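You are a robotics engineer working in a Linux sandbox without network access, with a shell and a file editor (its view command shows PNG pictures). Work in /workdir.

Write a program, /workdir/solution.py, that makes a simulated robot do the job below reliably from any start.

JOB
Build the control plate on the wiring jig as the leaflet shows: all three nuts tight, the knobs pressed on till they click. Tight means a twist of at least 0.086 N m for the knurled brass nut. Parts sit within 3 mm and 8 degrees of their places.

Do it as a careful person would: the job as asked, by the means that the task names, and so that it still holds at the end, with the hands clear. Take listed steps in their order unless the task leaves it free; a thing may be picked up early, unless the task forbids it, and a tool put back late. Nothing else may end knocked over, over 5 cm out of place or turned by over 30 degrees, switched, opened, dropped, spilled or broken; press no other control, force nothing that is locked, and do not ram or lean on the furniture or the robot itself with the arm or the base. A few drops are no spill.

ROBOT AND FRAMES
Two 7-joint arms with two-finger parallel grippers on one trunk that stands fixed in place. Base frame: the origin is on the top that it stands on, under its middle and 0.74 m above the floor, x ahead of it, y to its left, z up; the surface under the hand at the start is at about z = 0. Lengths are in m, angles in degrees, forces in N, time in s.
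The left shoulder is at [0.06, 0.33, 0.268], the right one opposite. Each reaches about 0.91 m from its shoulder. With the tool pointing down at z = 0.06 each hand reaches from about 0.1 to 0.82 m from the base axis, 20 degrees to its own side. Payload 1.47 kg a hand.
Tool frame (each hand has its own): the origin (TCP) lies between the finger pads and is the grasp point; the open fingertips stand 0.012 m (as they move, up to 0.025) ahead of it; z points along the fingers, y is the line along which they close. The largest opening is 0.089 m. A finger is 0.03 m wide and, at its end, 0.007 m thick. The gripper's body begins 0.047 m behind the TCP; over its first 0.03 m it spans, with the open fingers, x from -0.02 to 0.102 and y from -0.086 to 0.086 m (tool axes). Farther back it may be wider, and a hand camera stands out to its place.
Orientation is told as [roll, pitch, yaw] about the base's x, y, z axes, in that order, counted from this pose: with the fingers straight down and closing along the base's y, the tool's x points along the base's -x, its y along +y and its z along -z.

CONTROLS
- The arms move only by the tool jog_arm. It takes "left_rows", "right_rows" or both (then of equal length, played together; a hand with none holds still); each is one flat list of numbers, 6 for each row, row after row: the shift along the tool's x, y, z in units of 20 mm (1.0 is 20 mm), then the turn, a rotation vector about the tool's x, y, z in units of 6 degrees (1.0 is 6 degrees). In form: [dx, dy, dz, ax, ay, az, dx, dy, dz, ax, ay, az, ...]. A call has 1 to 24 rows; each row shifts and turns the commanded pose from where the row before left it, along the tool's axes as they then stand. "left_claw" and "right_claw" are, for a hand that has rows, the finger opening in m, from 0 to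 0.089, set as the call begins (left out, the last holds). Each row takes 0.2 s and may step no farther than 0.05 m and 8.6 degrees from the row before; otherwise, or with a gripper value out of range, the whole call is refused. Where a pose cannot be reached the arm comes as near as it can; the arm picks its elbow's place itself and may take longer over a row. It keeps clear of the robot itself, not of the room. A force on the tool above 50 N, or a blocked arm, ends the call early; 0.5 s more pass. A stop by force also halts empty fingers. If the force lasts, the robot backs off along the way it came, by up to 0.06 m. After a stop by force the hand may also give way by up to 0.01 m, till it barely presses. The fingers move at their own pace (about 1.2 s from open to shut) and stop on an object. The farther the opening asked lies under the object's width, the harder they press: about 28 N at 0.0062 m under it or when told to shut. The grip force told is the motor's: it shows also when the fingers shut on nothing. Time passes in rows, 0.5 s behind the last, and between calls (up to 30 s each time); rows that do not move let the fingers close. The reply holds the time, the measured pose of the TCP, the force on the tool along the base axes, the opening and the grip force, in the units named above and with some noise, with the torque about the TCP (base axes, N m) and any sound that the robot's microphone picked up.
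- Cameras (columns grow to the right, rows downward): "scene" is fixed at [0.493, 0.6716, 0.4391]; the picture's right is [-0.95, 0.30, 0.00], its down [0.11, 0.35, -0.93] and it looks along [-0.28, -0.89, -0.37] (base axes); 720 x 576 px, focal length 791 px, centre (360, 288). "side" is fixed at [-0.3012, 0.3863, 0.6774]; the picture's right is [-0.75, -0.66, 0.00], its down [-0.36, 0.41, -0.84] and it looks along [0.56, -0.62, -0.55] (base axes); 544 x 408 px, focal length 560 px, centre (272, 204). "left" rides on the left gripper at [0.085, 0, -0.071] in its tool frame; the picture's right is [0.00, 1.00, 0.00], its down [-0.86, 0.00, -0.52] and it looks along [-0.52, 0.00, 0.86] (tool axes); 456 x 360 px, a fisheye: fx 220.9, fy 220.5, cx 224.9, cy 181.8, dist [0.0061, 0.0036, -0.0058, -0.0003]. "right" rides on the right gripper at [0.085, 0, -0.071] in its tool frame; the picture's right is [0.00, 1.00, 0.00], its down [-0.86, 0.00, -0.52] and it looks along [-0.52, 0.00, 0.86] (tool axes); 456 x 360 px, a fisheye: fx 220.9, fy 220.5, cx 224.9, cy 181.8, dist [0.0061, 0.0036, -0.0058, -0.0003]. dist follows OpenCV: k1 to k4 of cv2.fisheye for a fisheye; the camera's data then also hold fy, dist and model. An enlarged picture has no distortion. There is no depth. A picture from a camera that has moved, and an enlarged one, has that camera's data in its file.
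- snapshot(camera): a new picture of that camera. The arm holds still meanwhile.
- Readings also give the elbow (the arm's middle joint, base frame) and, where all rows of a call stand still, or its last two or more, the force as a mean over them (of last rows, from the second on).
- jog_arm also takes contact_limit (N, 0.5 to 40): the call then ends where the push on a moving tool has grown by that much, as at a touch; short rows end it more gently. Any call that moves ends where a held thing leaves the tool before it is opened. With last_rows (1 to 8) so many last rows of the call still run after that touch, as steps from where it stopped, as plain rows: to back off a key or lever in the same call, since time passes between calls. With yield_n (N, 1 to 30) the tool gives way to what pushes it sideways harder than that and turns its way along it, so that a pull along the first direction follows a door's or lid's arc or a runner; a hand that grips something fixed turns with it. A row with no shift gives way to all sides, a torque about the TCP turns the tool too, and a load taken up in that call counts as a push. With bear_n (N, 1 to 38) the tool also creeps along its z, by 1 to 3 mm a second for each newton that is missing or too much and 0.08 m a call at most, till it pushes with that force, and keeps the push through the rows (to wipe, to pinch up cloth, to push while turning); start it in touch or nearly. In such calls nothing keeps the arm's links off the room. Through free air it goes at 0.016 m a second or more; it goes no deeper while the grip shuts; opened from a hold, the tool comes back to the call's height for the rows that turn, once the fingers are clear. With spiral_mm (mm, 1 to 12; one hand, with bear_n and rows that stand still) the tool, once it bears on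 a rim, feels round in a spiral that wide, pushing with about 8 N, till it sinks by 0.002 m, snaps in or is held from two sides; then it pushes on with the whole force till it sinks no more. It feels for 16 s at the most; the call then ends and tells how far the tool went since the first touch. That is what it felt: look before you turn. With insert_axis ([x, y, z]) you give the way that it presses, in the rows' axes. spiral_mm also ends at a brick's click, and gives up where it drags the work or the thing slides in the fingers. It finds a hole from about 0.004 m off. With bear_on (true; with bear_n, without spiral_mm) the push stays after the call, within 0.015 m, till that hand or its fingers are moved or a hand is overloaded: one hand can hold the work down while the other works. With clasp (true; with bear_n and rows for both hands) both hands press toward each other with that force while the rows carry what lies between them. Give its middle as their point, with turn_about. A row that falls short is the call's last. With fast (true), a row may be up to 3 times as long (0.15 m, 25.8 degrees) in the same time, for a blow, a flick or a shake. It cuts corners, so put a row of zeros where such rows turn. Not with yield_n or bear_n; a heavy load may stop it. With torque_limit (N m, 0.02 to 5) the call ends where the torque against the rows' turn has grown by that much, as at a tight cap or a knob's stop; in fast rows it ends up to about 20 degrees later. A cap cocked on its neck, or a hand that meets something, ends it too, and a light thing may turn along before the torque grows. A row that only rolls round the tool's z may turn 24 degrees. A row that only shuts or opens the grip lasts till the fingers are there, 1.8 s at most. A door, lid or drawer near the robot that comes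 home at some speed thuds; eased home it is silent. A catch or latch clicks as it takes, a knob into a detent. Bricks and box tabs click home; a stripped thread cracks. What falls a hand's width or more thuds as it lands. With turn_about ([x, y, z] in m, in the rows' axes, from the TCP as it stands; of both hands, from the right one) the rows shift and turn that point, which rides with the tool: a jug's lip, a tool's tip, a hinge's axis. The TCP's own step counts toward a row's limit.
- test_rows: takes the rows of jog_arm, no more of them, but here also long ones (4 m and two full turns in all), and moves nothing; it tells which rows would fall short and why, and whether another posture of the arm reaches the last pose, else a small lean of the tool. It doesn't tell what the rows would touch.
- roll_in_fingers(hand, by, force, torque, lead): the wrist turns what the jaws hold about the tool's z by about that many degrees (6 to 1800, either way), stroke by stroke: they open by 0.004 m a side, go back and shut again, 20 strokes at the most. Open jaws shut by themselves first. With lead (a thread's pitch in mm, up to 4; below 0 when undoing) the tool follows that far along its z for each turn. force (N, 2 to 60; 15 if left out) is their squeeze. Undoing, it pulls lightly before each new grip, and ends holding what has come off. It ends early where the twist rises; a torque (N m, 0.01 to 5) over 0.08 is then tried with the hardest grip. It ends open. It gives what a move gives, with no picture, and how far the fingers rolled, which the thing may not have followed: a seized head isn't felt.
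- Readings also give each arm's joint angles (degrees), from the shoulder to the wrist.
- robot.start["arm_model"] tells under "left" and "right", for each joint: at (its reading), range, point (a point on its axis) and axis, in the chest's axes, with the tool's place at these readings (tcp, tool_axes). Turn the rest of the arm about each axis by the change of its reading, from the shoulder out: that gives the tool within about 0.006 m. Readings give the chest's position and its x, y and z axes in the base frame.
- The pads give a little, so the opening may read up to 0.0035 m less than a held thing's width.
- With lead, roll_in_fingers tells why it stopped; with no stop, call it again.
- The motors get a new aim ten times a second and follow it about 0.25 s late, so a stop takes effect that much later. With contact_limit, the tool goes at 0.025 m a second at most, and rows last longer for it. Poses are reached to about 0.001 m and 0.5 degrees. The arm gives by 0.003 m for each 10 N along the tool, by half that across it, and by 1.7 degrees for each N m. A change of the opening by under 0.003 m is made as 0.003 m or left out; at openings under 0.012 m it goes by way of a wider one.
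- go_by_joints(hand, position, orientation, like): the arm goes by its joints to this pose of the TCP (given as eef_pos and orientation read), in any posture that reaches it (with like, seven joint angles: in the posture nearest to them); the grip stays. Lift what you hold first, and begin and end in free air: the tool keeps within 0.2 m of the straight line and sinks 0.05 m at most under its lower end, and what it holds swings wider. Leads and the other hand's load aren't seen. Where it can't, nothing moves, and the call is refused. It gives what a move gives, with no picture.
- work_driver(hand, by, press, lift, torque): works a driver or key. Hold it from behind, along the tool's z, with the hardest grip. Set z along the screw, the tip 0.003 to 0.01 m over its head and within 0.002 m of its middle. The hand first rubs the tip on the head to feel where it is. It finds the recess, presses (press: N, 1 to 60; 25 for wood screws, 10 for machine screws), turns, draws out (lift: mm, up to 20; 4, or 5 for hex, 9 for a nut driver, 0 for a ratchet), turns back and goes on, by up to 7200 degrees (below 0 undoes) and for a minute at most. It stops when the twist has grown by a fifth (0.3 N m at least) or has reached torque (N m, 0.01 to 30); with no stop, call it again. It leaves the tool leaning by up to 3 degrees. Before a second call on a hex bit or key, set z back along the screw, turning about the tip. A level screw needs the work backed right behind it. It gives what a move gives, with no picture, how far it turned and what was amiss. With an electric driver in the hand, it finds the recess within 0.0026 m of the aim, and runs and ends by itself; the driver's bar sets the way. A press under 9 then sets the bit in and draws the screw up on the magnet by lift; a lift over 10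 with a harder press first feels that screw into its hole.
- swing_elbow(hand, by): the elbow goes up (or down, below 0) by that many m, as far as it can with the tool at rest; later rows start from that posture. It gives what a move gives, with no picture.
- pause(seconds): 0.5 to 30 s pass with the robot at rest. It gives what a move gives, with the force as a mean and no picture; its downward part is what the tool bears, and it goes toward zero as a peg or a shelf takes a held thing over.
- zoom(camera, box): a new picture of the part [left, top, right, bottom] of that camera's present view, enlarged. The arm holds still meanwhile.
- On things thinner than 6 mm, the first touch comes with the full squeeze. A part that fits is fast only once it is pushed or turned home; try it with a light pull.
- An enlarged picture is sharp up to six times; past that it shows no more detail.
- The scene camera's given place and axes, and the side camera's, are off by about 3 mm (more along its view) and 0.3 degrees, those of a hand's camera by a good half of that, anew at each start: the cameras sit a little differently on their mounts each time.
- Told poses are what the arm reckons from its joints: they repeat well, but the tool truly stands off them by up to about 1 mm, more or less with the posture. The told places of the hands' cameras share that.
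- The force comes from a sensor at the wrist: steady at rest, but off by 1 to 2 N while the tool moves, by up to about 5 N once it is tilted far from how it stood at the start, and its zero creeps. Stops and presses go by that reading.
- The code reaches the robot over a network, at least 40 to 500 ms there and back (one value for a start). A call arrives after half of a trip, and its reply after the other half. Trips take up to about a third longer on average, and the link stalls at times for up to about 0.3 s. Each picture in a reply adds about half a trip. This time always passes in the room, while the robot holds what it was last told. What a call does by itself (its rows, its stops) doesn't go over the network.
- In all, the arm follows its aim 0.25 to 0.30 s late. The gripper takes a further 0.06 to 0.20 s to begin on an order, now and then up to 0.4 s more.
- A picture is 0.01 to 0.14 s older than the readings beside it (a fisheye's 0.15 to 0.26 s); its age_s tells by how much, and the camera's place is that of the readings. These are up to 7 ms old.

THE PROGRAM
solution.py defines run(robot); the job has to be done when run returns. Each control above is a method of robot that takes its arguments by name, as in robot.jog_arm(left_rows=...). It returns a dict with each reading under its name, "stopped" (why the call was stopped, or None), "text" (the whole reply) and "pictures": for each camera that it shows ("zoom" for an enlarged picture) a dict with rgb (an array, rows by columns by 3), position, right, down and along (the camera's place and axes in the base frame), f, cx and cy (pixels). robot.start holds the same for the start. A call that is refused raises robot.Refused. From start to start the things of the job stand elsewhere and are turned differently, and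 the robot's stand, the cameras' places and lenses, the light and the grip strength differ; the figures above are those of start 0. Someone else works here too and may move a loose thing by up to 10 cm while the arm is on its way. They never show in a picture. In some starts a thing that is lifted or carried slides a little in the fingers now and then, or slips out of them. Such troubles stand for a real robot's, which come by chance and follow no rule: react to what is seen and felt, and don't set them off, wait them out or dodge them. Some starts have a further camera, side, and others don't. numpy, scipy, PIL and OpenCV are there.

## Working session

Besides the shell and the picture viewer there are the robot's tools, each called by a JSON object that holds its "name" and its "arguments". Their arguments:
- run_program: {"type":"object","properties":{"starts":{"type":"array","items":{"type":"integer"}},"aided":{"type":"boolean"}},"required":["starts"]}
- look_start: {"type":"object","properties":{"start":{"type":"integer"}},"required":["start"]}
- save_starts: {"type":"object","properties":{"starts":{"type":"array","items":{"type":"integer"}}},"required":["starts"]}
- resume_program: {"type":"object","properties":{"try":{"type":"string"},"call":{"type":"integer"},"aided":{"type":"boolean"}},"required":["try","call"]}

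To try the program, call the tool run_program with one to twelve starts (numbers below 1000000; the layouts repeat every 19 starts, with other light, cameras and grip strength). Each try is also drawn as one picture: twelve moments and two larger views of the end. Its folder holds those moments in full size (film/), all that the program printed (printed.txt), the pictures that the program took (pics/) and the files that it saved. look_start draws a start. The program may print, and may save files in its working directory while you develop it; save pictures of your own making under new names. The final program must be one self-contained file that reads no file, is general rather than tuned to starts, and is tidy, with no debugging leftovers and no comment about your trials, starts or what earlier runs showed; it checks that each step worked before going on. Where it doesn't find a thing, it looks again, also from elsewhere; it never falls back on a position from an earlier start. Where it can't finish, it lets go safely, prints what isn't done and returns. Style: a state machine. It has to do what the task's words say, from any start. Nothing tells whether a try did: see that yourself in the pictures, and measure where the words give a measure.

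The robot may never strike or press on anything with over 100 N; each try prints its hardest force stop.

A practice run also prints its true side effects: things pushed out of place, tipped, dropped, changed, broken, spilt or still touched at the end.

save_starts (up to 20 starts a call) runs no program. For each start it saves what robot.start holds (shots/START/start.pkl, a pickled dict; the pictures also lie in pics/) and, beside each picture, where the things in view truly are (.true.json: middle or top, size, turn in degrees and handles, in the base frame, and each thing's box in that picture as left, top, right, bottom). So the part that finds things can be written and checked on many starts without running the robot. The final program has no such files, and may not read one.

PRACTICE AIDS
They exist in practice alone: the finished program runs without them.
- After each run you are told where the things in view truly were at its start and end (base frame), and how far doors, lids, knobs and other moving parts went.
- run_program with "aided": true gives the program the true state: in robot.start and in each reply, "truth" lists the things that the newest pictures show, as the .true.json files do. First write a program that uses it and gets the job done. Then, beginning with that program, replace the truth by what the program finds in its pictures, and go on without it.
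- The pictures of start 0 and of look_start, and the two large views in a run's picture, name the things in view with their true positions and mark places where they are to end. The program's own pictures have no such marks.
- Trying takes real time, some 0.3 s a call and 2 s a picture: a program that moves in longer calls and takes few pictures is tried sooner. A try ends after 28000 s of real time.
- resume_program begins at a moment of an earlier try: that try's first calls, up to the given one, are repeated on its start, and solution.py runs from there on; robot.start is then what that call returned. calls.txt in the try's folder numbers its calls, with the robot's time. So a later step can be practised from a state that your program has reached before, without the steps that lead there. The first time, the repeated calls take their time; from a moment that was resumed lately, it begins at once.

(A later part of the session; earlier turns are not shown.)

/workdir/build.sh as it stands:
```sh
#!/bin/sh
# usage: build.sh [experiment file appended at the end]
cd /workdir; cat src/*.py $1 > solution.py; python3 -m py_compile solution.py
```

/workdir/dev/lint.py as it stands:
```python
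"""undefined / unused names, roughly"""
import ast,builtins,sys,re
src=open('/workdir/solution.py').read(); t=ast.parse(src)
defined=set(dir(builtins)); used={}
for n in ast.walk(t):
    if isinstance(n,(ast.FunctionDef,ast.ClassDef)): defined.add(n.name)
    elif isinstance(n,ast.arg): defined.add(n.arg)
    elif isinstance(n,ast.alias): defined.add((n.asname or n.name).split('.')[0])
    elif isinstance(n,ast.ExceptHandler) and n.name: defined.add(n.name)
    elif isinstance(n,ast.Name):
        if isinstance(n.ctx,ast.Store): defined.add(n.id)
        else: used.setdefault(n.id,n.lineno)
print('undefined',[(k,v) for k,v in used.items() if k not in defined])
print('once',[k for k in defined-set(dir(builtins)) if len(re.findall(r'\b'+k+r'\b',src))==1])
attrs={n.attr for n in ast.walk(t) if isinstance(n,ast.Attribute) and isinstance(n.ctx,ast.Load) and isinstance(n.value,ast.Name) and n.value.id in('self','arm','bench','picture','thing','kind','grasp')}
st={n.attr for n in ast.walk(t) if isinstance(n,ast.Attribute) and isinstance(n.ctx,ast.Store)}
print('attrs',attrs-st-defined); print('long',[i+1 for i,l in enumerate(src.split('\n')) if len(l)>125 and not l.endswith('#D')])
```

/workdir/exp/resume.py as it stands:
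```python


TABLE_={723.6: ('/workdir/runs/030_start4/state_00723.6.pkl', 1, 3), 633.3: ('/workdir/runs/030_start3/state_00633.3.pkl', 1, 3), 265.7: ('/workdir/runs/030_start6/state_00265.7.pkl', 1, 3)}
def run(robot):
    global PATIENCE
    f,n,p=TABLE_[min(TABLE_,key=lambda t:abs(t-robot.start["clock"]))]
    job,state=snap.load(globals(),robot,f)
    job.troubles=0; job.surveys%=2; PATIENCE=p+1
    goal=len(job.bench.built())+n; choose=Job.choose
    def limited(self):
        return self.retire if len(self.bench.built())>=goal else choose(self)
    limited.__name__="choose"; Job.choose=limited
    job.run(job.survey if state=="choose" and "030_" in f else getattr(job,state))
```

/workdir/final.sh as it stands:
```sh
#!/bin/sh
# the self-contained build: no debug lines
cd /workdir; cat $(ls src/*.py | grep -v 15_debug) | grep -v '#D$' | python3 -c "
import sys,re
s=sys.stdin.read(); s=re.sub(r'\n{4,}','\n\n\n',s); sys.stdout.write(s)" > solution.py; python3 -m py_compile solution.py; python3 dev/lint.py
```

```bash
cd /workdir; cat src/70_job.py
```

```text
# ------------------------------------------------------------------ the job

TIGHT = 0.13                    # N m; the job asks for 0.086 at least
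PATIENCE = 30                   # how many troubles are put up with


class Job:
    """The state machine: each state is a method that returns the next one, or None at the end."""

    def __init__(self, robot):
        readings = dict(robot.start)
        self.robot = robot
        self.left, self.right = Arm(robot, "left", readings), Arm(robot, "right", readings)
        self.arm, self.bench = self.left, Bench()       # the other arm is parked
        self.thing = self.grasp = self.held = self.slot = self.last_survey = None
        self.tight, self.clicked = set(), set()
        self.surveys = self.troubles = 0
        self.calibrated = self.straight = self.shaken = False

    def run(self, state):
        while state is not None:
            try:
                log(f"--- {state.__name__} t={self.left.readings['clock']:.0f} {self.arm.read('joint angles').round().astype(int)[[2, 4, 5]]}") #D
                if state.__name__ in ("choose", "recover"): snap.save(globals(), self, state.__name__) #D
                state = state()
            except (Trouble, self.robot.Refused) as trouble:
                print(f"Trouble in {state.__name__}: {trouble}")
                log(f"TROUBLE in {state.__name__}: {trouble}") #D
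                self.troubles += 1
                state = self.recover if self.troubles < PATIENCE else self.give_up if state != self.give_up else None
        print("Not done: " + "; ".join(self.missing()) if self.missing() else "The control plate is built.")

    def missing(self):
        fitted = self.bench.fitted
        counts = (("pots not in the jig", 3 - len(fitted["pot"])), ("plate not on the pots", 1 - len(fitted["plate"])),
                  ("nuts not tight", 3 - len(self.tight)), ("knobs not clicked", 3 - len(self.clicked)))
        return [f"{count} {what}" for what, count in counts if count]

    # Helpers that the states share.

    def go(self, goal, opening=None, lowest=TRAVEL_HEIGHT):
        """Takes the working hand over everything to the goal."""
        way = find_way(self.arm, self.bench, goal, lowest=lowest)
        if way is None:
            raise Trouble(f"the {self.arm.name} hand has no way to {goal.p.round()}")
        if self.held is not None:
            way = hugging(self.arm, self.bench, way, self.held, 9)
            drop_test(self, way) #D
        self.arm.move(*way, opening=opening)

    def withdraw(self):
        """Takes the empty hand high over the table, from however tight a corner, and gives the arm its plain posture."""
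        arm = self.arm
        hub = hub_pose(arm, 380, arm.winding(arm.pose))
        arm.strive(*find_way(arm, self.bench, hub) or [arm.pose.at_height(max(arm.p[2], 160)), hub])
        if arm.p[2] > 150:
            arm.take_plain_posture(hub_pose(arm, 380, 90))

    def change_arms(self):
        self.withdraw()
        park(self.arm)
        self.arm = self.right if self.arm is self.left else self.left
        self.arm.move(beside(self.arm), hub_pose(self.arm, 250, 180), opening=0)

    def over_slot(self, height, yaw):
        self.go(Pose(at_height(self.bench.pocket(self.slot, 0), height), yaw), lowest=height)

    def check_hold(self):
        """Skewed jaws may turn a part square as they shut, so its width is known only within limits."""
        widths = (self.grasp.width, KINDS[self.thing.kind].width)
        if not (self.arm.squeezing and min(widths) - 4 < self.arm.opening < max(widths) + 3):
            raise Trouble(f"the fingers do not hold the {self.thing.kind}: they are {self.arm.opening:.1f} mm apart")

    def pick_up(self, height):
        """Shuts the fingers on the part, which draws it to their middle, and lifts it slowly."""
        arm, thing, grasp = self.arm, self.thing, self.grasp
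        arm.grip(max(min(grasp.width, KINDS[thing.kind].width) - 10, 0))
        log(f"width {arm.opening:.1f}") #D
        self.check_hold()
        self.held = arm.in_hand(thing.body)
        self.held.p[1] = (thing.body.p - grasp.pose.p) @ grasp.pose.R[:, 1]
        arm.move(arm.pose.shifted(height * UP), step=3)

    def let_go(self):
        """Opens the fingers a little and lifts them off the part."""
        self.held = None
        self.arm.grip(self.arm.opening + 9)
        self.arm.rise(20)

    def see_held(self, also):
        """Looks how the part sits in the fingers; the picture takes in these points as well.

        Returns the picture and the part, or None for a part that has slid too far to be fitted as it is.
        """
        arm, kind = self.arm, KINDS[self.thing.kind]
        picture = arm.look(np.r_[arm.in_room(self.held).point(corners(*kind.extent)), also])
        self.check_hold()
        expected = arm.in_room(self.held)
        body, score = find_in_hand(picture, expected, kind)
        log(f"held {arm.in_hand(body).p} moved {(body.p - expected.p) @ arm.R} lean {body.lean:.1f} yaw {body.yaw:.1f} s{score:.2f}") #D
        show(picture, "held", body) #D
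        if score < 0.4:
            return picture, None
        self.held = arm.in_hand(body)
        leeway = 1 + 0.4 * min(self.thing.regrips, 3)
        slid = kind.shape is not PLATE and abs((body.p - expected.p) @ arm.R[:, 0]) > 1.8 * leeway
        unsure = kind.shape is POT and score < 0.62 / leeway
        return picture, None if slid or unsure or body.lean > min(3.5 * leeway, 5 if kind.shape is PLATE else 8) else body

    def lower(self, pose, start, end, seat, force, spiral):
        """Lowers the held part along the pose's upright line, from one height of its bottom to another.

        Where it is held up above the height of its seat, it feels around for the hole.  Returns the height reached.
        """
        arm = self.arm
        arm.settle(pose.shifted((start - (pose.p + pose.R @ self.held.p)[2]) * UP))
        touched = arm.feel((end - start) * UP)
        log(f"  lowered to {arm.in_room(self.held).p[2]:.1f} touch {touched} off {(arm.p - pose.p)[:2]}") #D
        if touched and arm.in_room(self.held).p[2] > seat:
            arm.bear(force, spiral_mm=spiral)
            log(f"  spiral to {arm.in_room(self.held).p[2]:.1f} off {(arm.p - pose.p)[:2]} {arm.readings['stopped']}") #D
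        return arm.in_room(self.held).p[2]

    def centre(self, kind, slot):
        """Shuts the fingers on a fitted pot or the plate right at its place, which slides it there."""
        arm, width = self.arm, KINDS[kind].width
        tips = PLATE_DOWN + (1.5 if kind == "pot" else -1.5)
        pose = Pose(at_height(self.bench.jig.point([0.2, PITCH * slot, 0]), tips + tip_ahead(width)), self.bench.jig.yaw - 90)
        self.go(pose.at_height(TRAVEL_HEIGHT))
        arm.move(pose.shifted(26 * UP), opening=width + 16)
        arm.feel(-18 * UP)
        arm.settle(pose.shifted(8 * UP))
        if not arm.feel(-8 * UP):
            arm.grip(width - 3)
            arm.settle(pose)
            arm.grip(width + 9)
        arm.rise(25)

    def seated(self, kind, slot):
        """Looks from above whether a part of this kind sits at its place, and notes that down."""
        arm, bench = self.arm, self.bench
        yaw = bench.jig.yaw - 90 if kind == "plate" else arm.pose.yaw
        self.go(Pose(at_height(bench.pocket(slot, 0), TRAVEL_HEIGHT), yaw))
        if arm.opening < KINDS[kind].width + 7:
            arm.grip(KINDS[kind].width + 10)
        picture = arm.look(bench.place(kind, slot).point(1.15 * corners(*KINDS[kind].extent)))
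        body = bench.find_seated(kind, slot, picture)
        if body is not None:
            bench.fitted[kind][slot] = body
        elif kind != "plate" or not bench.fitted["nut"]:
            bench.fitted[kind].pop(slot, None)
        return body is not None

    def true_up(self, kind, slot):
        """Sees to it that a pot, or the plate with its pots, has not crept toward the pockets' slots."""
        bench = self.bench
        for attempt in range(4):
            if not self.seated(kind, slot):
                raise Trouble(f"the {kind} is not at its place")
            body, place = bench.fitted[kind][slot], bench.place(kind, slot)
            ends = (-PITCH, PITCH) if kind == "plate" else (0,)
            if attempt == 3 or max(apart(body.point([0, y, 0]), place.point([0, y, 0])) for y in ends) < 1.1 + 0.3 * attempt:
                return
            self.centre(kind, slot)

    # The states.

    def prepare(self):
        park(self.right)
        return self.survey

    def survey(self):
        """Photographs the table patch by patch; every other time, from other places."""
        if self.arm is not self.left:
            self.change_arms()
        if self.surveys == PATIENCE:
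            return self.give_up
        if self.bench.jig is not None:
            self.withdraw()
        arm, tiles = self.arm, []
        self.surveys += 1
        for middle, pose in survey_poses(self.surveys % 2 == 0):
            arm.move(pose, opening=0)
            tiles.append((middle, arm.look(middle + corners(TILE, TILE, 0, 20))))
        self.last_survey = Survey(tiles)
        return self.take_stock if self.calibrated else self.calibrate

    def calibrate(self):
        """Finds the jig and, by looking at it from all sides, how the left camera sits on its mount."""
        arm, pictures = self.arm, []
        jig, score = self.last_survey.flat_shape(JIG, JIG_TOP, range(160, 201, 2))
        if score < 0.55:
            raise Trouble("the jig is not in sight")
        self.bench.jig = jig
        heading = bearing(jig.p - arm.shoulder)
        for winding, height in ((55, 200), (55, 85), (145, 85), (235, 85), (325, 85), (145, 200)):
            arm.move(Pose(at_height(jig.p, height), heading + winding), opening=89)
            pictures.append(arm.look(jig.point(corners(30, 70 if height < 100 else 105, 0, 0))))
        jig = fit(pictures, jig, [3, 3, 0.5, 0.1, 0.1, 2], reach=5, mount_doubt=np.array([2, 2, 2, 0.2, 0.2, 0.2]))
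        log(f"jig {jig.p} {jig.yaw:.1f} s{score:.2f}", [round(picture.support(jig), 2) for picture in pictures], arm.mount[:3], np.degrees(arm.mount[3:])) #D
        if np.median([picture.support(jig) for picture in pictures]) < 0.45:
            arm.mount = np.zeros(6)
            raise Trouble("the pictures of the jig do not agree")
        self.bench.jig, self.calibrated = jig, True
        return self.take_stock

    def take_stock(self):
        self.bench.take_in(self.last_survey)
        self.shaken = False
        log_bench(self.bench) #D
        if self.surveys > 1: truth(self, self.bench.due() or "none") #D
        return self.choose

    def choose(self):
        """Takes up the next step in the leaflet's order."""
        bench = self.bench
        kind = bench.due()
        unfinished = [(self.tighten, slot) for slot in bench.fitted["nut"] if slot not in self.tight]
        unfinished += [(self.press, slot) for slot in bench.fitted["knob"] if slot not in self.clicked]
        if self.arm is not self.left:
            self.change_arms()
        if self.arm.contorted:
            self.withdraw()
        if unfinished:
            state, self.slot = unfinished[0]
            return state
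        if kind in ("plate", "knob", None) and not self.straight and not bench.on_jig():
            return self.straighten
        if kind is None:
            return self.retire
        self.slot = next(slot for slot in SLOTS if slot not in bench.fitted[kind])
        parts = bench.candidates(kind)
        if not parts:
            raise Trouble(f"no {kind} is in sight")
        self.thing = min(parts, key=lambda part: apart(part.middle, bench.jig.p) / 40
                         + grasp_cost(part, self.left, bench, bench.obstacles(part)))
        return self.approach

    def approach(self):
        """Brings a hand over the part, and looks again till the planned grasp holds good."""
        bench = self.bench
        for attempt in range(4):
            self.grasp, way = choose_grasp(self.thing, self.arm, bench)
            if way is None and self.arm is self.left and self.thing.kind != "plate":
                self.change_arms()
                self.grasp, way = choose_grasp(self.thing, self.arm, bench)
            if way is None:
                bench.spoilt.clear()
                raise Trouble(f"there is no way to take the {self.thing.kind} at {self.thing.middle.round()}")
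            log(f"grasp {self.arm.name} {self.thing.kind} {self.grasp.pose.p} yaw {self.grasp.pose.yaw:.0f} tilt {self.grasp.pose.tilt} open {self.grasp.opening} cost {self.grasp.cost:.1f} slide {self.grasp.slide}") #D
            turned = Rotation.from_matrix(self.arm.R.T @ way[-1].R).magnitude()
            if attempt and np.linalg.norm(self.arm.p - way[-1].p) < 15 and turned < 0.3:
                break
            bench.spoilt.append(self.grasp.pose)        # unless the hand gets there
            self.arm.move(*way, opening=self.grasp.opening)
            bench.spoilt.pop()
            truth(self, self.thing.kind, self.thing.middle) #D
            if not bench.look_again(self.thing, self.arm):
                bench.sought.append(self.thing)
                raise Trouble(f"the {self.thing.kind} is not at {self.thing.middle.round()}")
        return self.take if self.grasp.slide is None else self.drag

    def take(self):
        """Feels down to the grasp, shuts the fingers and lifts the part.

        The fingertips come to rest on a pot's face, and on the ground where they must get as low as they can.
        """
        arm, thing, pose = self.arm, self.thing, self.grasp.pose
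        straight = pose.tilt == 0 and thing.body.lean < 10
        lands = straight and thing.kind == "pot" or thing.kind == "plate" and thing.floor != REST_TOP
        lands |= thing.kind == "nut" and thing.posture != "lying" and pose.tilt != 0
        self.bench.spoilt.append(pose)
        arm.move(pose.shifted(HOVER * UP), opening=self.grasp.opening)
        arm.feel(-(HOVER - 6) * UP, step=4)
        if arm.p[2] < pose.p[2] + 8:
            arm.settle(pose.shifted(6 * UP), within=0.5)
            arm.feel(-(6 + 3 * lands) * UP)
        log(f"at grasp off {arm.p - pose.p}") #D
        if arm.p[2] > pose.p[2] + (2.2 if thing.body.lean < 10 else 4.0):
            raise Trouble(f"the fingers met something {arm.p[2] - pose.p[2]:.0f} mm above the grasp")
        self.bench.loose.remove(thing)
        self.pick_up(12)
        ready = arm is self.left and straight and thing.kind == self.bench.due()
        ready &= self.straight or thing.kind != "plate"
        return getattr(self, f"fit_{thing.kind}") if ready else self.set_down

    def drag(self):
        """Slides a part that the fingers cannot get around, by pressing on it with their tips."""
        arm, pose = self.arm, self.grasp.pose
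        self.bench.spoilt.append(pose)
        arm.move(pose.shifted(HOVER * UP), opening=PIN_OPENING)
        if not arm.feel(-(HOVER + 4) * UP):
            raise Trouble(f"the fingertips missed the {self.thing.kind}")
        log(f"pinned off {arm.p - pose.p}") #D
        arm.jog(arm.shifts(-2 * UP, 1) + [STILL])
        log(f"pressing {arm.read('force')}") #D
        arm.feel(self.grasp.slide, limit=15, step=5)
        log(f"dragged {arm.p - pose.p} {arm.read('force')}") #D
        return self.recover

    def set_down(self):
        """Puts the held part on a free place, from where the left hand can take it well."""
        arm, thing = self.arm, self.thing
        way, floor = choose_place(thing, self.held, self.grasp.then_tilt, arm, self.left, self.bench)
        arm.move(*hugging(arm, self.bench, way, self.held, 16))
        touched = arm.feel(-(LANDING + 15) * UP, limit=2.5)
        thing.body, thing.floor = comes_to_rest(thing.kind, arm.in_room(self.held), floor), floor
        log(f"set down at {arm.in_room(self.held).p} lean {arm.in_room(self.held).lean:.0f} touch {touched}") #D
        thing.regrips, thing.score, thing.eye = thing.regrips + 1, 0.5, None
        self.bench.loose.append(thing)
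        self.let_go()
        self.thing = None
        return self.recover if self.shaken or thing.regrips > 5 else self.choose

    def fit_pot(self):
        arm, bench = self.arm, self.bench
        pocket = bench.pocket(self.slot, JIG_TOP)
        self.over_slot(94, arm.pose.yaw + bench.jig.yaw - arm.in_room(self.held).yaw)
        picture, pot = self.see_held(pocket + corners(24, 24, 0, 0))
        if pot is None:
            return self.set_down
        jig = fit([picture], bench.jig, [1, 1, 0, 0, 0, 0.2], others=[pot] + bench.built())
        pose = Pose.placing(self.held.p, pocket + jig.p - bench.jig.p, arm.pose.yaw + wrap(jig.yaw - pot.yaw))
        if self.lower(pose, JIG_TOP + 3, POCKET_FLOOR - 4, seat=POCKET_FLOOR + 2.5, force=8, spiral=3) > POCKET_FLOOR + 3:
            raise Trouble("the pot does not go into its pocket")
        self.let_go()
        self.true_up("pot", self.slot)
        return self.choose

    def fit_plate(self):
        arm, bench = self.arm, self.bench
        self.over_slot(84, bench.jig.yaw - 90)
        _, plate = self.see_held(bench.jig.point(corners(20, 60, 0, 0)))
        if plate is None:
            return self.set_down
        stems = np.array([bench.fitted["pot"][slot].point([0, 0, BUSHING_TOP]) for slot in (-1, 0, 1)])
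        yaw = arm.pose.yaw + wrap(bearing(stems[2] - stems[0]) - 90 - plate.yaw, 180)
        pose = Pose.placing(self.held.p, stems.mean(0), yaw)
        if (self.lower(pose, 52, 40, seat=43, force=4, spiral=3) > 43
                or self.lower(pose, 40, PLATE_DOWN - 4, seat=PLATE_DOWN + 2.5, force=4, spiral=2) > PLATE_DOWN + 3):
            raise Trouble("the plate does not go down over the pots")
        self.let_go()
        self.true_up("plate", 0)
        return self.choose

    def fit_nut(self):
        """Once the nut is over the shaft it may catch on the thread, so it is never lifted from there."""
        arm, bench = self.arm, self.bench
        self.over_slot(86, bench.jig.yaw - 90)
        picture, nut = self.see_held(bench.pocket(self.slot, 0) + corners(12, 12, 28, 48))
        if nut is None:
            return self.set_down
        stem = bench.find_stem(STEM, self.slot, picture, [nut])
        pose = Pose.placing(self.held.p, stem.p, arm.pose.yaw)
        arm.settle(pose.shifted((51 - stem.p[2]) * UP))
        if arm.feel(-10 * UP):
            raise Trouble("the nut does not pass over the shaft")
        bench.fitted["nut"][self.slot] = Body(NUT, at_height(stem.p, NUT_LANDED))
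        self.lower(pose, 41, NUT_LANDED - 4, seat=NUT_LANDED + 1.2, force=4, spiral=2)
        self.let_go()
        return self.choose

    def tighten(self):
        """Turns a nut down its thread, stroke by stroke, till the twist has risen twice over."""
        arm, bench, width, stops = self.arm, self.bench, KINDS["nut"].width, 0
        pose = Pose(bench.pocket(self.slot, NUT_DOWN + 2 + TIP), rolling_yaw(bench))
        self.over_slot(TRAVEL_HEIGHT, pose.yaw)
        if not self.seated("nut", self.slot):
            raise Trouble("the nut is not on its stem")
        arm.move(pose.shifted(18 * UP), opening=width + 11)
        if arm.feel(-15 * UP):
            raise Trouble("the fingers do not pass around the nut")
        arm.settle(pose)
        for _ in range(17):
            arm.grip(width - 10)
            log(f"   grip {arm.opening:.1f} F {arm.read('force')} T {1000 * arm.read('ft_torque')} off {arm.p - pose.p}") #D
            if abs(arm.opening - width) > 3:
                raise Trouble("the fingers do not hold the nut")
            stroke, step = (48, 3) if stops else (STROKE, 24)
            stops = stops + 1 if arm.twist(stroke, step, torque_limit=TIGHT) else 0
            arm.grip(width + 11)
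            if stops == 2:
                break
            arm.twist(arm.pose.yaw - pose.yaw, 24)
            if np.linalg.norm(arm.p - pose.p) > 1.2:
                arm.settle(pose)
        arm.rise(20)
        if not (self.seated("nut", self.slot) and bench.fitted["nut"][self.slot].p[2] < NUT_DOWN + 2.2):
            raise Trouble("the nut did not go down its thread")
        if stops < 2:
            return self.take_off
        self.tight.add(self.slot)
        self.straight = False
        return self.choose

    def take_off(self):
        """A nut that spins freely at the bottom of its stem is upside down: it has to come off and be turned over."""
        arm = self.arm
        self.thing = Thing("nut", upside_down(self.bench.fitted["nut"].pop(self.slot)), NUT_DOWN)
        self.grasp = Grasp(Pose(self.bench.pocket(self.slot, NUT_DOWN + 1.5 + TIP), arm.pose.yaw), KINDS["nut"].width, 0, 0)
        arm.settle(self.grasp.pose.shifted(12 * UP))
        arm.feel(-12 * UP)
        self.pick_up(30)
        return self.set_down

    def straighten(self):
        """Sets the pots right before the plate goes on, and the plate before and after the knobs."""
        kind = "plate" if self.bench.fitted["plate"] else "pot"
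        for slot in list(self.bench.fitted[kind]):
            self.true_up(kind, slot)
        self.straight = True
        return self.choose

    def fit_knob(self):
        arm, bench = self.arm, self.bench
        self.over_slot(96, bench.jig.yaw - 90)
        picture, knob = self.see_held(bench.pocket(self.slot, 0) + corners(12, 12, 28, 48))
        if knob is None:
            return self.set_down
        stem = bench.find_stem(STEM_WITH_NUT, self.slot, picture, [knob])
        arm.heard.clear()
        if self.lower(Pose.placing(self.held.p, stem.p, arm.pose.yaw), 51, KNOB_DOWN - 3, seat=42, force=5, spiral=2.5) > 43.5:
            raise Trouble("the knob does not go onto the shaft")
        self.let_go()
        if not self.seated("knob", self.slot):
            raise Trouble("the knob is not on the shaft")
        return self.choose

    def press(self):
        """Presses the knob with the shut fingertips, harder and harder, till it clicks."""
        arm, knob = self.arm, self.bench.fitted["knob"][self.slot]
        pose = Pose(at_height(knob.p, KNOB_LANDED + KNOB_HEIGHT + tip_ahead(0)), self.bench.jig.yaw - 90)

        def snapped():
            return any("snap" in sound for sound in arm.heard)

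        self.go(pose.shifted(20 * UP), opening=0)
        arm.settle(pose.shifted(6 * UP), within=0.6)
        if not arm.feel(-11 * UP):
            self.bench.fitted["knob"].pop(self.slot)
            raise Trouble("the fingertips missed the knob")
        was_down = arm.p[2] < pose.p[2] - 0.8 * (KNOB_LANDED - KNOB_DOWN)
        log(f"knob top {arm.p[2] - tip_ahead(0):.1f} {arm.heard}") #D
        arm.push([*range(8, 40, 4), 40, 40, 40], snapped)
        arm.rise(22)
        if not (self.seated("knob", self.slot) and (snapped() or was_down)):
            raise Trouble("the knob did not click")
        arm.heard.clear()
        self.clicked.add(self.slot)
        self.straight = len(self.clicked) < 3
        return self.choose

    def retire(self):
        self.go(hub_pose(self.arm, 250, 120))

    def recover(self):
        """Gets the hand free, sees whether the part has reached its place anyhow, and looks at the table anew."""
        arm = self.arm
        arm.resync()
        self.shaken, self.straight = True, False
        if self.thing is not None and self.thing.kind == "nut" and self.slot in self.bench.fitted["nut"]:
            self.held = None
        if self.held is not None and arm.squeezing:
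            arm.rise(max(0, 85 - arm.p[2]))
            return self.set_down
        self.held = None
        if arm.squeezing:
            arm.grip(arm.opening + 8)
        arm.rise(max(0, TRAVEL_HEIGHT - arm.p[2]))
        if self.calibrated:
            if arm is not self.left:
                self.change_arms()
            elif arm.contorted or find_way(arm, self.bench, Pose(self.bench.pocket(0, TRAVEL_HEIGHT), arm.pose.yaw)) is None:
                self.withdraw()
            for kind, slot in self.bench.doubtful():
                self.seated(kind, slot)
        return self.survey

    def give_up(self):
        """Lays down what the hand holds, right where it is, and lifts the hand clear."""
        arm = self.arm
        arm.resync()
        if arm.squeezing:
            if self.held is not None:
                arm.feel(-arm.p[2] * UP)
            arm.grip(arm.opening + 9)
        arm.rise(100)


def run(robot):
    job = Job(robot)
    job.run(job.prepare)
```

```bash
cd /workdir; ./final.sh; wc -l solution.py; grep -n "log(\|show(\|truth(\|snap\b" solution.py | head
```

```text
undefined []
once ['fit_nut', 'fit_knob', 'fit_pot', 'fit_plate']
attrs set()
long [1077, 1117, 1132, 1176, 1489, 1632, 1915]
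1984 solution.py
566:        logs = np.log(cv2.GaussianBlur(self.rgb.astype(np.float32), (0, 0), 1.0) + 25)
720:            logs = np.log(picture.sample(smooth, np.clip(pixels, 0, picture.size - 1)) + 10)
1928:            return any("snap" in sound for sound in arm.heard)
```

{"name": "run_program", "arguments": {"starts": [40,41,47,49]}}

```text
start 40: the program ran to its end; ended at 1392 s after 865 calls; force stops 0; side effects: none; picture: runs/048_start40/film.png
truly, at the start (base frame, m): control pot middle [0.189, 0.064, 0.017], turned 96.0 degrees; control pot middle [0.28, 0.113, 0.017], turned -38.0 degrees; control pot middle [0.351, 0.098, 0.017], turned 17.0 degrees; control plate middle [0.401, -0.08, 0.015], turned -97.0 degrees; knurled brass nut middle [0.21, -0.218, 0.024], turned 62.0 degrees; black dome knob middle [0.415, -0.391, 0.009], turned 142.0 degrees; knurled brass nut middle [0.254, -0.242, 0.024], turned 62.0 degrees; black dome knob middle [0.168, -0.081, 0.009], turned -66.0 degrees; knurled brass nut middle [0.297, -0.266, 0.024], turned 62.0 degrees; black dome knob middle [0.422, 0.011, 0.009], turned 149.0 degrees; control plate leaflet middle [0.583, -0.059, 0.133], turned -91.0 degrees; plate rest middle [0.401, -0.08, 0.007], turned -97.0 degrees; knob board middle [0.24, -0.267, 0.013], turned -118.0 degrees; pole piece middle [0.394, 0.296, 0.021], turned -90.0 degrees; pole piece middle [0.362, 0.296, 0.021], turned -90.0 degrees; pole piece middle [0.33, 0.296, 0.021], turned -90.0 degrees
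truly, at the end (base frame, m): control pot middle [0.301, -0.07, 0.03], turned -93.0 degrees; control pot middle [0.301, -0.025, 0.03], turned -94.0 degrees; control pot middle [0.3, -0.115, 0.03], turned -94.0 degrees; control plate middle [0.305, -0.07, 0.028], turned -90.0 degrees; knurled brass nut middle [0.306, -0.071, 0.032], turned 46.0 degrees; black dome knob middle [0.305, -0.116, 0.046], turned 124.0 degrees; knurled brass nut middle [0.306, -0.026, 0.032], turned -77.0 degrees; black dome knob middle [0.306, -0.071, 0.046], turned -96.0 degrees; knurled brass nut middle [0.305, -0.116, 0.032], turned -62.0 degrees; black dome knob middle [0.306, -0.026, 0.046], turned 65.0 degrees; plate rest middle [0.401, -0.08, 0.007], turned -97.0 degrees; control plate leaflet middle [0.583, -0.059, 0.133], turned -91.0 degrees; knob board middle [0.24, -0.267, 0.013], turned -119.0 degrees; pole piece middle [0.298, 0.296, 0.021], turned -90.0 degrees; pole piece middle [0.266, 0.296, 0.021], turned -90.0 degrees; pole piece middle [0.33, 0.296, 0.021], turned -90.0 degrees
The control plate is built.

start 41: the program ran to its end; ended at 994 s after 695 calls; force stops 0; side effects: none; picture: runs/048_start41/film.png
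truly, at the start (base frame, m): control pot middle [0.285, 0.051, 0.017], turned 150.0 degrees; control pot middle [0.294, 0.17, 0.017], turned 45.0 degrees; control pot middle [0.386, 0.171, 0.017], turned -154.0 degrees; control plate middle [0.41, -0.025, 0.015], turned -67.0 degrees; knurled brass nut middle [0.296, -0.284, 0.024], turned 92.0 degrees; black dome knob middle [0.183, -0.271, 0.009], turned 71.0 degrees; knurled brass nut middle [0.346, -0.283, 0.024], turned 92.0 degrees; black dome knob middle [0.376, 0.064, 0.009], turned 150.0 degrees; knurled brass nut middle [0.396, -0.282, 0.024], turned 92.0 degrees; black dome knob middle [0.37, -0.042, 0.009], turned -160.0 degrees; control plate leaflet middle [0.596, -0.051, 0.133], turned -95.0 degrees; plate rest middle [0.41, -0.024, 0.007], turned -67.0 degrees; knob board middle [0.347, -0.311, 0.013], turned -88.0 degrees; pole piece middle [0.394, 0.296, 0.021], turned -90.0 degrees; pole piece middle [0.362, 0.296, 0.021], turned -90.0 degrees; pole piece middle [0.33, 0.296, 0.021], turned -90.0 degrees
truly, at the end (base frame, m): control pot middle [0.297, -0.025, 0.03], turned -89.0 degrees; control pot middle [0.299, -0.07, 0.03], turned -88.0 degrees; control pot middle [0.299, -0.115, 0.03], turned -89.0 degrees; control plate middle [0.303, -0.07, 0.028], turned -89.0 degrees; knurled brass nut middle [0.296, -0.284, 0.024], turned 92.0 degrees; black dome knob middle [0.183, -0.271, 0.009], turned 71.0 degrees; knurled brass nut middle [0.346, -0.283, 0.024], turned 92.0 degrees; black dome knob middle [0.376, 0.064, 0.009], turned 150.0 degrees; knurled brass nut middle [0.396, -0.282, 0.024], turned 92.0 degrees; black dome knob middle [0.37, -0.042, 0.009], turned -160.0 degrees
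ped: stopped in row 6 (right hand): the arm was blocked; the commanded pose is now the measured one
Trouble in recover: the right arm was stopped: stopped in row 6 (right hand): the arm was blocked (forearm on something outside); the commanded pose is now the measured one
Trouble in recover: the right arm was stopped: stopped in row 6 (right hand): the arm was blocked (forearm on something outside); the commanded pose is now the measured one
Trouble in recover: the right arm was stopped: stopped in row 6 (right hand): the arm was blocked (forearm on something outside); the commanded pose is now the measured one
Trouble in recover: the right arm was stopped: stopped in row 6 (right hand): the arm was blocked (forearm on something outside); the commanded pose is now the measured one
Trouble in recover: the right arm was stopped: stopped in row 6 (right hand): the arm was blocked (forearm on something outside); the commanded pose is now the measured one
Trouble in recover: the right arm was stopped: stopped in row 6 (right hand): the arm was blocked (forearm on something outside); the commanded pose is now the measured one
Trouble in recover: the right arm was stopped: stopped in row 6 (right hand): the arm was blocked (forearm on something outside); the commanded pose is now the measured one
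Trouble in recover: the right arm was stopped: stopped in row 6 (right hand): the arm was blocked; the commanded pose is now the measured one
Trouble in recover: the right arm was stopped: stopped in row 6 (right hand): the arm was blocked (forearm on something outside); the commanded pose is now the measured one
Trouble in recover: the right arm was stopped: stopped in row 6 (right hand): the arm was blocked; the commanded pose is now the measured one
Trouble in recover: the right arm was stopped: stopped in row 6 (right hand): the arm was blocked; the commanded pose is now the measured one
Trouble in recover: the right arm was stopped: stopped in row 6 (right hand): the arm was blocked (forearm on something outside); the commanded pose is now the measured one
Trouble in recover: the right arm was stopped: stopped in row 6 (right hand): the arm was blocked (forearm on something outside); the commanded pose is now the measured one
Trouble in recover: the right arm was stopped: stopped in row 6 (right hand): the arm was blocked (forearm on something outside); the commanded pose is now the measured one
Not done: 3 pots not in the jig; 3 nuts not tight; 3 knobs not clicked

start 47: the program ran to its end; ended at 1238 s after 915 calls; force stops 0; side effects: none; picture: runs/048_start47/film.png
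truly, at the start (base frame, m): control pot middle [0.379, 0.071, 0.017], turned 33.0 degrees; control pot middle [0.038, -0.108, 0.017], turned -110.0 degrees; control pot middle [0.192, -0.279, 0.017], turned -154.0 degrees; control plate middle [0.392, -0.138, 0.015], turned -98.0 degrees; knurled brass nut middle [0.336, -0.373, 0.024], turned 86.0 degrees; black dome knob middle [0.419, -0.441, 0.023], turned 4.0 degrees; knurled brass nut middle [0.386, -0.377, 0.024], turned 86.0 degrees; black dome knob middle [0.326, -0.282, 0.009], turned -163.0 degrees; knurled brass nut middle [0.436, -0.38, 0.024], turned 86.0 degrees; black dome knob middle [0.238, -0.41, 0.009], turned -159.0 degrees; knob board middle [0.384, -0.404, 0.013], turned -94.0 degrees; control plate leaflet middle [0.591, -0.099, 0.133], turned -88.0 degrees; plate rest middle [0.392, -0.138, 0.007], turned -98.0 degrees; pole piece middle [0.394, 0.196, 0.021], turned -90.0 degrees; pole piece middle [0.362, 0.196, 0.021], turned -90.0 degrees; pole piece middle [0.33, 0.196, 0.021], turned -90.0 degrees
truly, at the end (base frame, m): control pot middle [0.301, -0.17, 0.03], turned -91.0 degrees; control pot middle [0.3, -0.215, 0.03], turned -91.0 degrees; control pot middle [0.3, -0.125, 0.03], turned -91.0 degrees; control plate middle [0.306, -0.171, 0.028], turned -90.0 degrees; knurled brass nut middle [0.306, -0.17, 0.032], turned 63.0 degrees; black dome knob middle [0.305, -0.215, 0.046], turned 110.0 degrees; knurled brass nut middle [0.305, -0.125, 0.032], turned 145.0 degrees; black dome knob middle [0.306, -0.17, 0.046], turned -162.0 degrees; knurled brass nut middle [0.305, -0.215, 0.032], turned 53.0 degrees; black dome knob middle [0.305, -0.125, 0.046], turned -114.0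 degrees; pole piece middle [0.298, 0.196, 0.021], turned -90.0 degrees; pole piece middle [0.266, 0.196, 0.021], turned -90.0 degrees; plate rest middle [0.393, -0.138, 0.007], turned -98.0 degrees; pole piece middle [0.33, 0.196, 0.021], turned -90.0 degrees; pole piece middle [0.362, 0.196, 0.021], turned -90.0 degrees; pole piece middle [0.394, 0.196, 0.021], turned -90.0 degrees
The left arm keeps its posture: it found no way there; nothing moved
Trouble in fit_knob: the left hand has no way to [ 306. -214.   96.]
The control plate is built.

start 49: the program ran to its end; ended at 1033 s after 735 calls; force stops 0; side effects: none; picture: runs/048_start49/film.png
truly, at the start (base frame, m): control pot middle [0.139, -0.075, 0.017], turned -179.0 degrees; control pot middle [0.255, 0.007, 0.017], turned 103.0 degrees; control pot middle [0.304, 0.178, 0.017], turned 70.0 degrees; control plate middle [0.355, -0.063, 0.015], turned -77.0 degrees; knurled brass nut middle [0.226, -0.271, 0.024], turned 90.0 degrees; black dome knob middle [0.295, -0.315, 0.023], turned 70.0 degrees; knurled brass nut middle [0.276, -0.271, 0.024], turned 90.0 degrees; black dome knob middle [0.372, 0.082, 0.009], turned 163.0 degrees; knurled brass nut middle [0.326, -0.271, 0.024], turned 90.0 degrees; black dome knob middle [0.334, -0.422, 0.009], turned 34.0 degrees; control plate leaflet middle [0.571, -0.057, 0.133], turned -92.0 degrees; plate rest middle [0.355, -0.063, 0.007], turned -77.0 degrees; knob board middle [0.276, -0.299, 0.013], turned -90.0 degrees; pole piece middle [0.344, 0.246, 0.021], turned -90.0 degrees; pole piece middle [0.312, 0.246, 0.021], turned -90.0 degrees; pole piece middle [0.28, 0.246, 0.021], turned -90.0 degrees
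truly, at the end (base frame, m): control pot middle [0.25, -0.075, 0.03], turned -91.0 degrees; control pot middle [0.25, -0.12, 0.03], turned -92.0 degrees; control pot middle [0.251, -0.165, 0.03], turned -90.0 degrees; control plate middle [0.256, -0.12, 0.028], turned -90.0 degrees; knurled brass nut middle [0.256, -0.165, 0.032], turned -1.0 degrees; black dome knob middle [0.255, -0.121, 0.046], turned 70.0 degrees; knurled brass nut middle [0.255, -0.121, 0.032], turned 86.0 degrees; black dome knob middle [0.255, -0.075, 0.046], turned 0.0 degrees; knurled brass nut middle [0.255, -0.075, 0.032], turned -45.0 degrees; black dome knob middle [0.256, -0.165, 0.046], turned 108.0 degrees; plate rest middle [0.355, -0.063, 0.007], turned -77.0 degrees; control plate leaflet middle [0.571, -0.057, 0.133], turned -92.0 degrees; pole piece middle [0.28, 0.246, 0.021], turned -90.0 degrees; pole piece middle [0.312, 0.246, 0.021], turned -90.0 degrees; pole piece middle [0.248, 0.246, 0.021], turned -90.0 degrees; pole piece middle [0.344, 0.246, 0.021], turned -90.0 degrees
The control plate is built.
```

```bash
cd /workdir; head -c 2500 runs/048_start41/printed.txt; echo; ls runs/048_start41 | head -20; wc -l runs/048_start41/calls.txt; head -5 runs/048_start41/calls.txt | cut -c1-300
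```

```text
Trouble in set_down: the left arm was stopped: stopped in row 20 (left hand): the held thing left the tool; the commanded pose is now the measured one
Trouble in fit_pot: the left arm was stopped: stopped in row 4 (left hand): the held thing left the tool; the commanded pose is now the measured one
Trouble in approach: the pot is not at [181. -80.   7.]
Trouble in fit_plate: the left arm was stopped: stopped in row 2 (left hand): the held thing left the tool; the commanded pose is now the measured one
Trouble in approach: there is no way to take the pot at [303. -70.  20.]
Trouble in recover: the right arm was stopped: stopped in row 6 (right hand): the arm was blocked; the commanded pose is now the measured one
Trouble in recover: the right arm was stopped: stopped in row 6 (right hand): the arm was blocked; the commanded pose is now the measured one
Trouble in recover: the right arm was stopped: stopped in row 6 (right hand): the arm was blocked (forearm on something outside); the commanded pose is now the measured one
Trouble in recover: the right arm was stopped: stopped in row 6 (right hand): the arm was blocked (forearm on something outside); the commanded pose is now the measured one
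Trouble in recover: the right arm was stopped: stopped in row 6 (right hand): the arm was blocked (forearm on something outside); the commanded pose is now the measured one
Trouble in recover: the right arm was stopped: stopped in row 6 (right hand): the arm was blocked; the commanded pose is now the measured one
Trouble in recover: the right arm was stopped: stopped in row 6 (right hand): the arm was blocked (forearm on something outside); the commanded pose is now the measured one
Trouble in recover: the right arm was stopped: stopped in row 6 (right hand): the arm was blocked (forearm on something outside); the commanded pose is now the measured one
Trouble in recover: the right arm was stopped: stopped in row 6 (right hand): the arm was blocked (forearm on something outside); the commanded pose is now the measured one
Trouble in recover: the right arm was stopped: stopped in row 6 (right hand): the arm was blocked (forearm on something outside); the commanded pose is now the measured one
Trouble in recover: the right arm was stopped: stopped in row 6 (right hand): the arm was blocked; the commanded pose is now the measured one
Trouble in recover: the right arm was stopped: stopped in row 6 (right hand): the arm was blocked (forearm on something outside); the command
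calls.txt
film
film.png
pics
printed.txt
solution.py
695 runs/048_start41/calls.txt
1 3.5 s jog_arm
2 4.8 s swing_elbow
3 7.3 s jog_arm
4 9.7 s jog_arm
5 10.9 s pause
```

View /workdir/runs/048_start41/film.png

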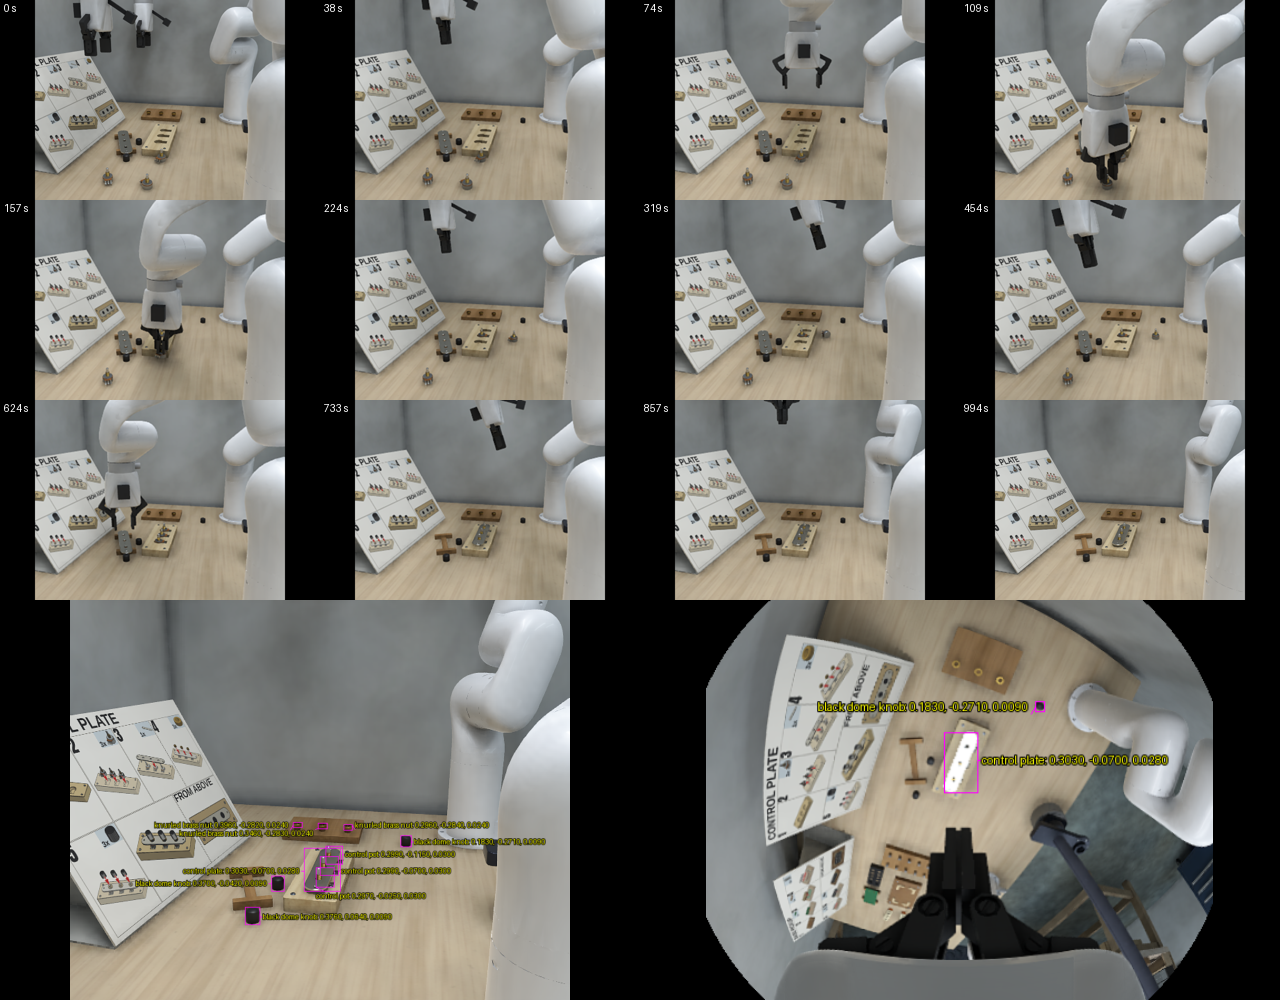

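```bash
cd /workdir; awk '{print $1,$2,$4}' runs/048_start41/calls.txt | sed -n '470,695p' | awk '{ if ($3==last) {n++} else { if (last!="") printf "%s(%s@%s)x%d ", last, first, t, n; last=$3; first=$1; t=$2; n=1 } } END {printf "%s(%s)x%d\n", last, first, n}' | fold -w 200; ls runs/048_start41/film; cat dev/rs.py; cat exp/short.py; ls exp
```

```text
zoom(470@658.6)x1 test_rows(471@659.0)x1 jog_arm(472@660.2)x4 go_by_joints(476@667.4)x1 jog_arm(477@669.5)x1 pause(478@670.7)x1 zoom(479@671.0)x1 jog_arm(480@672.6)x1 pause(481@673.9)x1 zoom(482@674.1
)x1 jog_arm(483@675.8)x1 pause(484@677.0)x1 zoom(485@677.2)x1 jog_arm(486@679.1)x1 pause(487@680.3)x1 zoom(488@680.5)x1 jog_arm(489@682.2)x1 pause(490@683.5)x1 zoom(491@683.7)x1 jog_arm(492@685.4)x1 p
ause(493@686.6)x1 zoom(494@686.8)x1 jog_arm(495@688.7)x1 pause(496@689.9)x1 zoom(497@690.1)x1 jog_arm(498@691.8)x1 pause(499@693.0)x1 zoom(500@693.3)x1 jog_arm(501@695.0)x1 pause(502@696.2)x1 zoom(503
@696.4)x1 jog_arm(504@697.7)x1 pause(505@698.9)x1 zoom(506@699.1)x1 jog_arm(507@700.8)x1 pause(508@702.0)x1 zoom(509@702.2)x1 jog_arm(510@703.9)x1 pause(511@705.2)x1 zoom(512@705.4)x1 test_rows(513@73
3.3)x1 jog_arm(514@734.5)x3 go_by_joints(517@739.2)x1 jog_arm(518@742.2)x1 swing_elbow(519@743.4)x1 jog_arm(520@746.0)x5 go_by_joints(525@770.3)x1 jog_arm(526@772.1)x2 test_rows(528@773.5)x1 jog_arm(5
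29@774.6)x3 go_by_joints(532@778.8)x1 jog_arm(533@780.6)x2 test_rows(535@782.0)x1 jog_arm(536@783.2)x3 go_by_joints(539@787.3)x1 jog_arm(540@789.2)x2 test_rows(542@790.6)x1 jog_arm(543@791.7)x3 go_by_
joints(546@795.9)x1 jog_arm(547@798.5)x2 test_rows(549@799.9)x1 jog_arm(550@801.1)x3 go_by_joints(553@805.3)x1 jog_arm(554@807.1)x2 test_rows(556@808.5)x1 jog_arm(557@809.7)x3 go_by_joints(560@813.8)x
1 jog_arm(561@816.5)x2 test_rows(563@817.9)x1 jog_arm(564@819.1)x3 go_by_joints(567@823.5)x1 jog_arm(568@826.1)x2 test_rows(570@827.5)x1 jog_arm(571@828.7)x3 go_by_joints(574@833.0)x1 jog_arm(575@834.
8)x2 test_rows(577@836.2)x1 jog_arm(578@837.3)x3 go_by_joints(581@841.5)x1 jog_arm(582@844.1)x2 test_rows(584@845.5)x1 jog_arm(585@846.7)x3 go_by_joints(588@851.0)x1 jog_arm(589@852.8)x2 test_rows(591
@854.2)x1 jog_arm(592@855.4)x3 go_by_joints(595@859.6)x1 jog_arm(596@861.5)x2 test_rows(598@862.9)x1 jog_arm(599@864.0)x3 go_by_joints(602@868.2)x1 jog_arm(603@870.0)x2 test_rows(605@871.4)x1 jog_arm(
606@872.6)x3 go_by_joints(609@876.7)x1 jog_arm(610@879.4)x2 test_rows(612@880.8)x1 jog_arm(613@882.0)x3 go_by_joints(616@886.4)x1 jog_arm(617@889.0)x2 test_rows(619@890.4)x1 jog_arm(620@891.6)x3 go_by
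_joints(623@895.8)x1 jog_arm(624@898.5)x2 test_rows(626@899.9)x1 jog_arm(627@901.1)x3 go_by_joints(630@905.4)x1 jog_arm(631@908.1)x2 test_rows(633@909.5)x1 jog_arm(634@910.6)x3 go_by_joints(637@914.9)
x1 jog_arm(638@917.5)x2 test_rows(640@918.9)x1 jog_arm(641@920.1)x3 go_by_joints(644@924.3)x1 jog_arm(645@926.2)x2 test_rows(647@927.6)x1 jog_arm(648@928.8)x3 go_by_joints(651@933.1)x1 jog_arm(652@935
.8)x2 test_rows(654@937.1)x1 jog_arm(655@938.3)x3 go_by_joints(658@942.5)x1 jog_arm(659@944.4)x2 test_rows(661@945.8)x1 jog_arm(662@946.9)x3 go_by_joints(665@951.1)x1 jog_arm(666@952.9)x2 test_rows(66
8@954.3)x1 jog_arm(669@955.4)x3 go_by_joints(672@959.6)x1 jog_arm(673@962.2)x2 test_rows(675@963.6)x1 jog_arm(676@964.8)x3 go_by_joints(679@969.0)x1 jog_arm(680@971.7)x2 test_rows(682@973.1)x1 jog_arm
(683@974.3)x3 go_by_joints(686@978.5)x1 jog_arm(687@981.2)x2 test_rows(689@982.6)x1 jog_arm(690@983.8)x3 go_by_joints(693@987.9)x1 jog_arm(694)x2
00_0s.png
01_38s.png
02_74s.png
03_109s.png
04_157s.png
05_224s.png
06_319s.png
07_454s.png
08_624s.png
09_733s.png
10_857s.png
11_994s.png
"""rs.py RUN TIME [exp.py] : builds a solution.py that goes on from the snapshot nearest to that time"""
import sys,os; sys.path.insert(0,'/workdir/dev'); import snap
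f=snap.find(sys.argv[1],float(sys.argv[2])); t=float(f.split('state_')[1][:-4])
calls=[l.split() for l in open(f'/workdir/runs/{sys.argv[1]}/calls.txt') if l[0].isdigit()]
n=min((c for c in calls if c[3] not in('zoom','test_rows')),key=lambda c:abs(float(c[1])-t))
body=open(sys.argv[3]).read() if len(sys.argv)>3 else 'def go_on(job,state): job.run(getattr(job,state))\n'
open('/workdir/exp/resume.py','w').write(f'\n\n{body}\ndef run(robot):\n    go_on(*snap.load(globals(),robot,{f!r}))\n')
os.system('/workdir/build.sh exp/resume.py'); print('snapshot',t,'call',n)


PATIENCE = 10
common.py
drops.py
e1.py
e2.py
e3.py
e4.py
e5.py
p1.py
resume.py
short.py
x1.py
x2.py
x3.py
x4.py
```

```bash
cd /workdir; cat > exp/r1.py <<'EOF'


def run(robot):
    s = robot.start
    def say(tag, r): print(tag, [r[k] for k in ("right_eef_pos", "right_orientation", "right_joint angles", "right_elbow")], r.get("stopped"))
    say("start", s)
    print(s.get("arm_model", {}).get("right"))
    for c in ("scene", "side"):
        try: robot.snapshot(camera=c)
        except Exception as e: print(e)
EOF
./build.sh exp/r1.py; sed -n '515,530p' runs/048_start41/calls.txt
```

```text
515 736.7 s jog_arm
516 737.8 s jog_arm
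517 739.2 s go_by_joints
518 742.2 s jog_arm
519 743.4 s swing_elbow
520 746.0 s jog_arm
521 751.6 s jog_arm
522 753.3 s jog_arm
523 765.5 s jog_arm
524 767.5 s jog_arm
525 770.3 s go_by_joints
526 772.1 s jog_arm
527 773.2 s jog_arm
528 773.5 s test_rows
529 774.6 s jog_arm
530 776.6 s jog_arm
```

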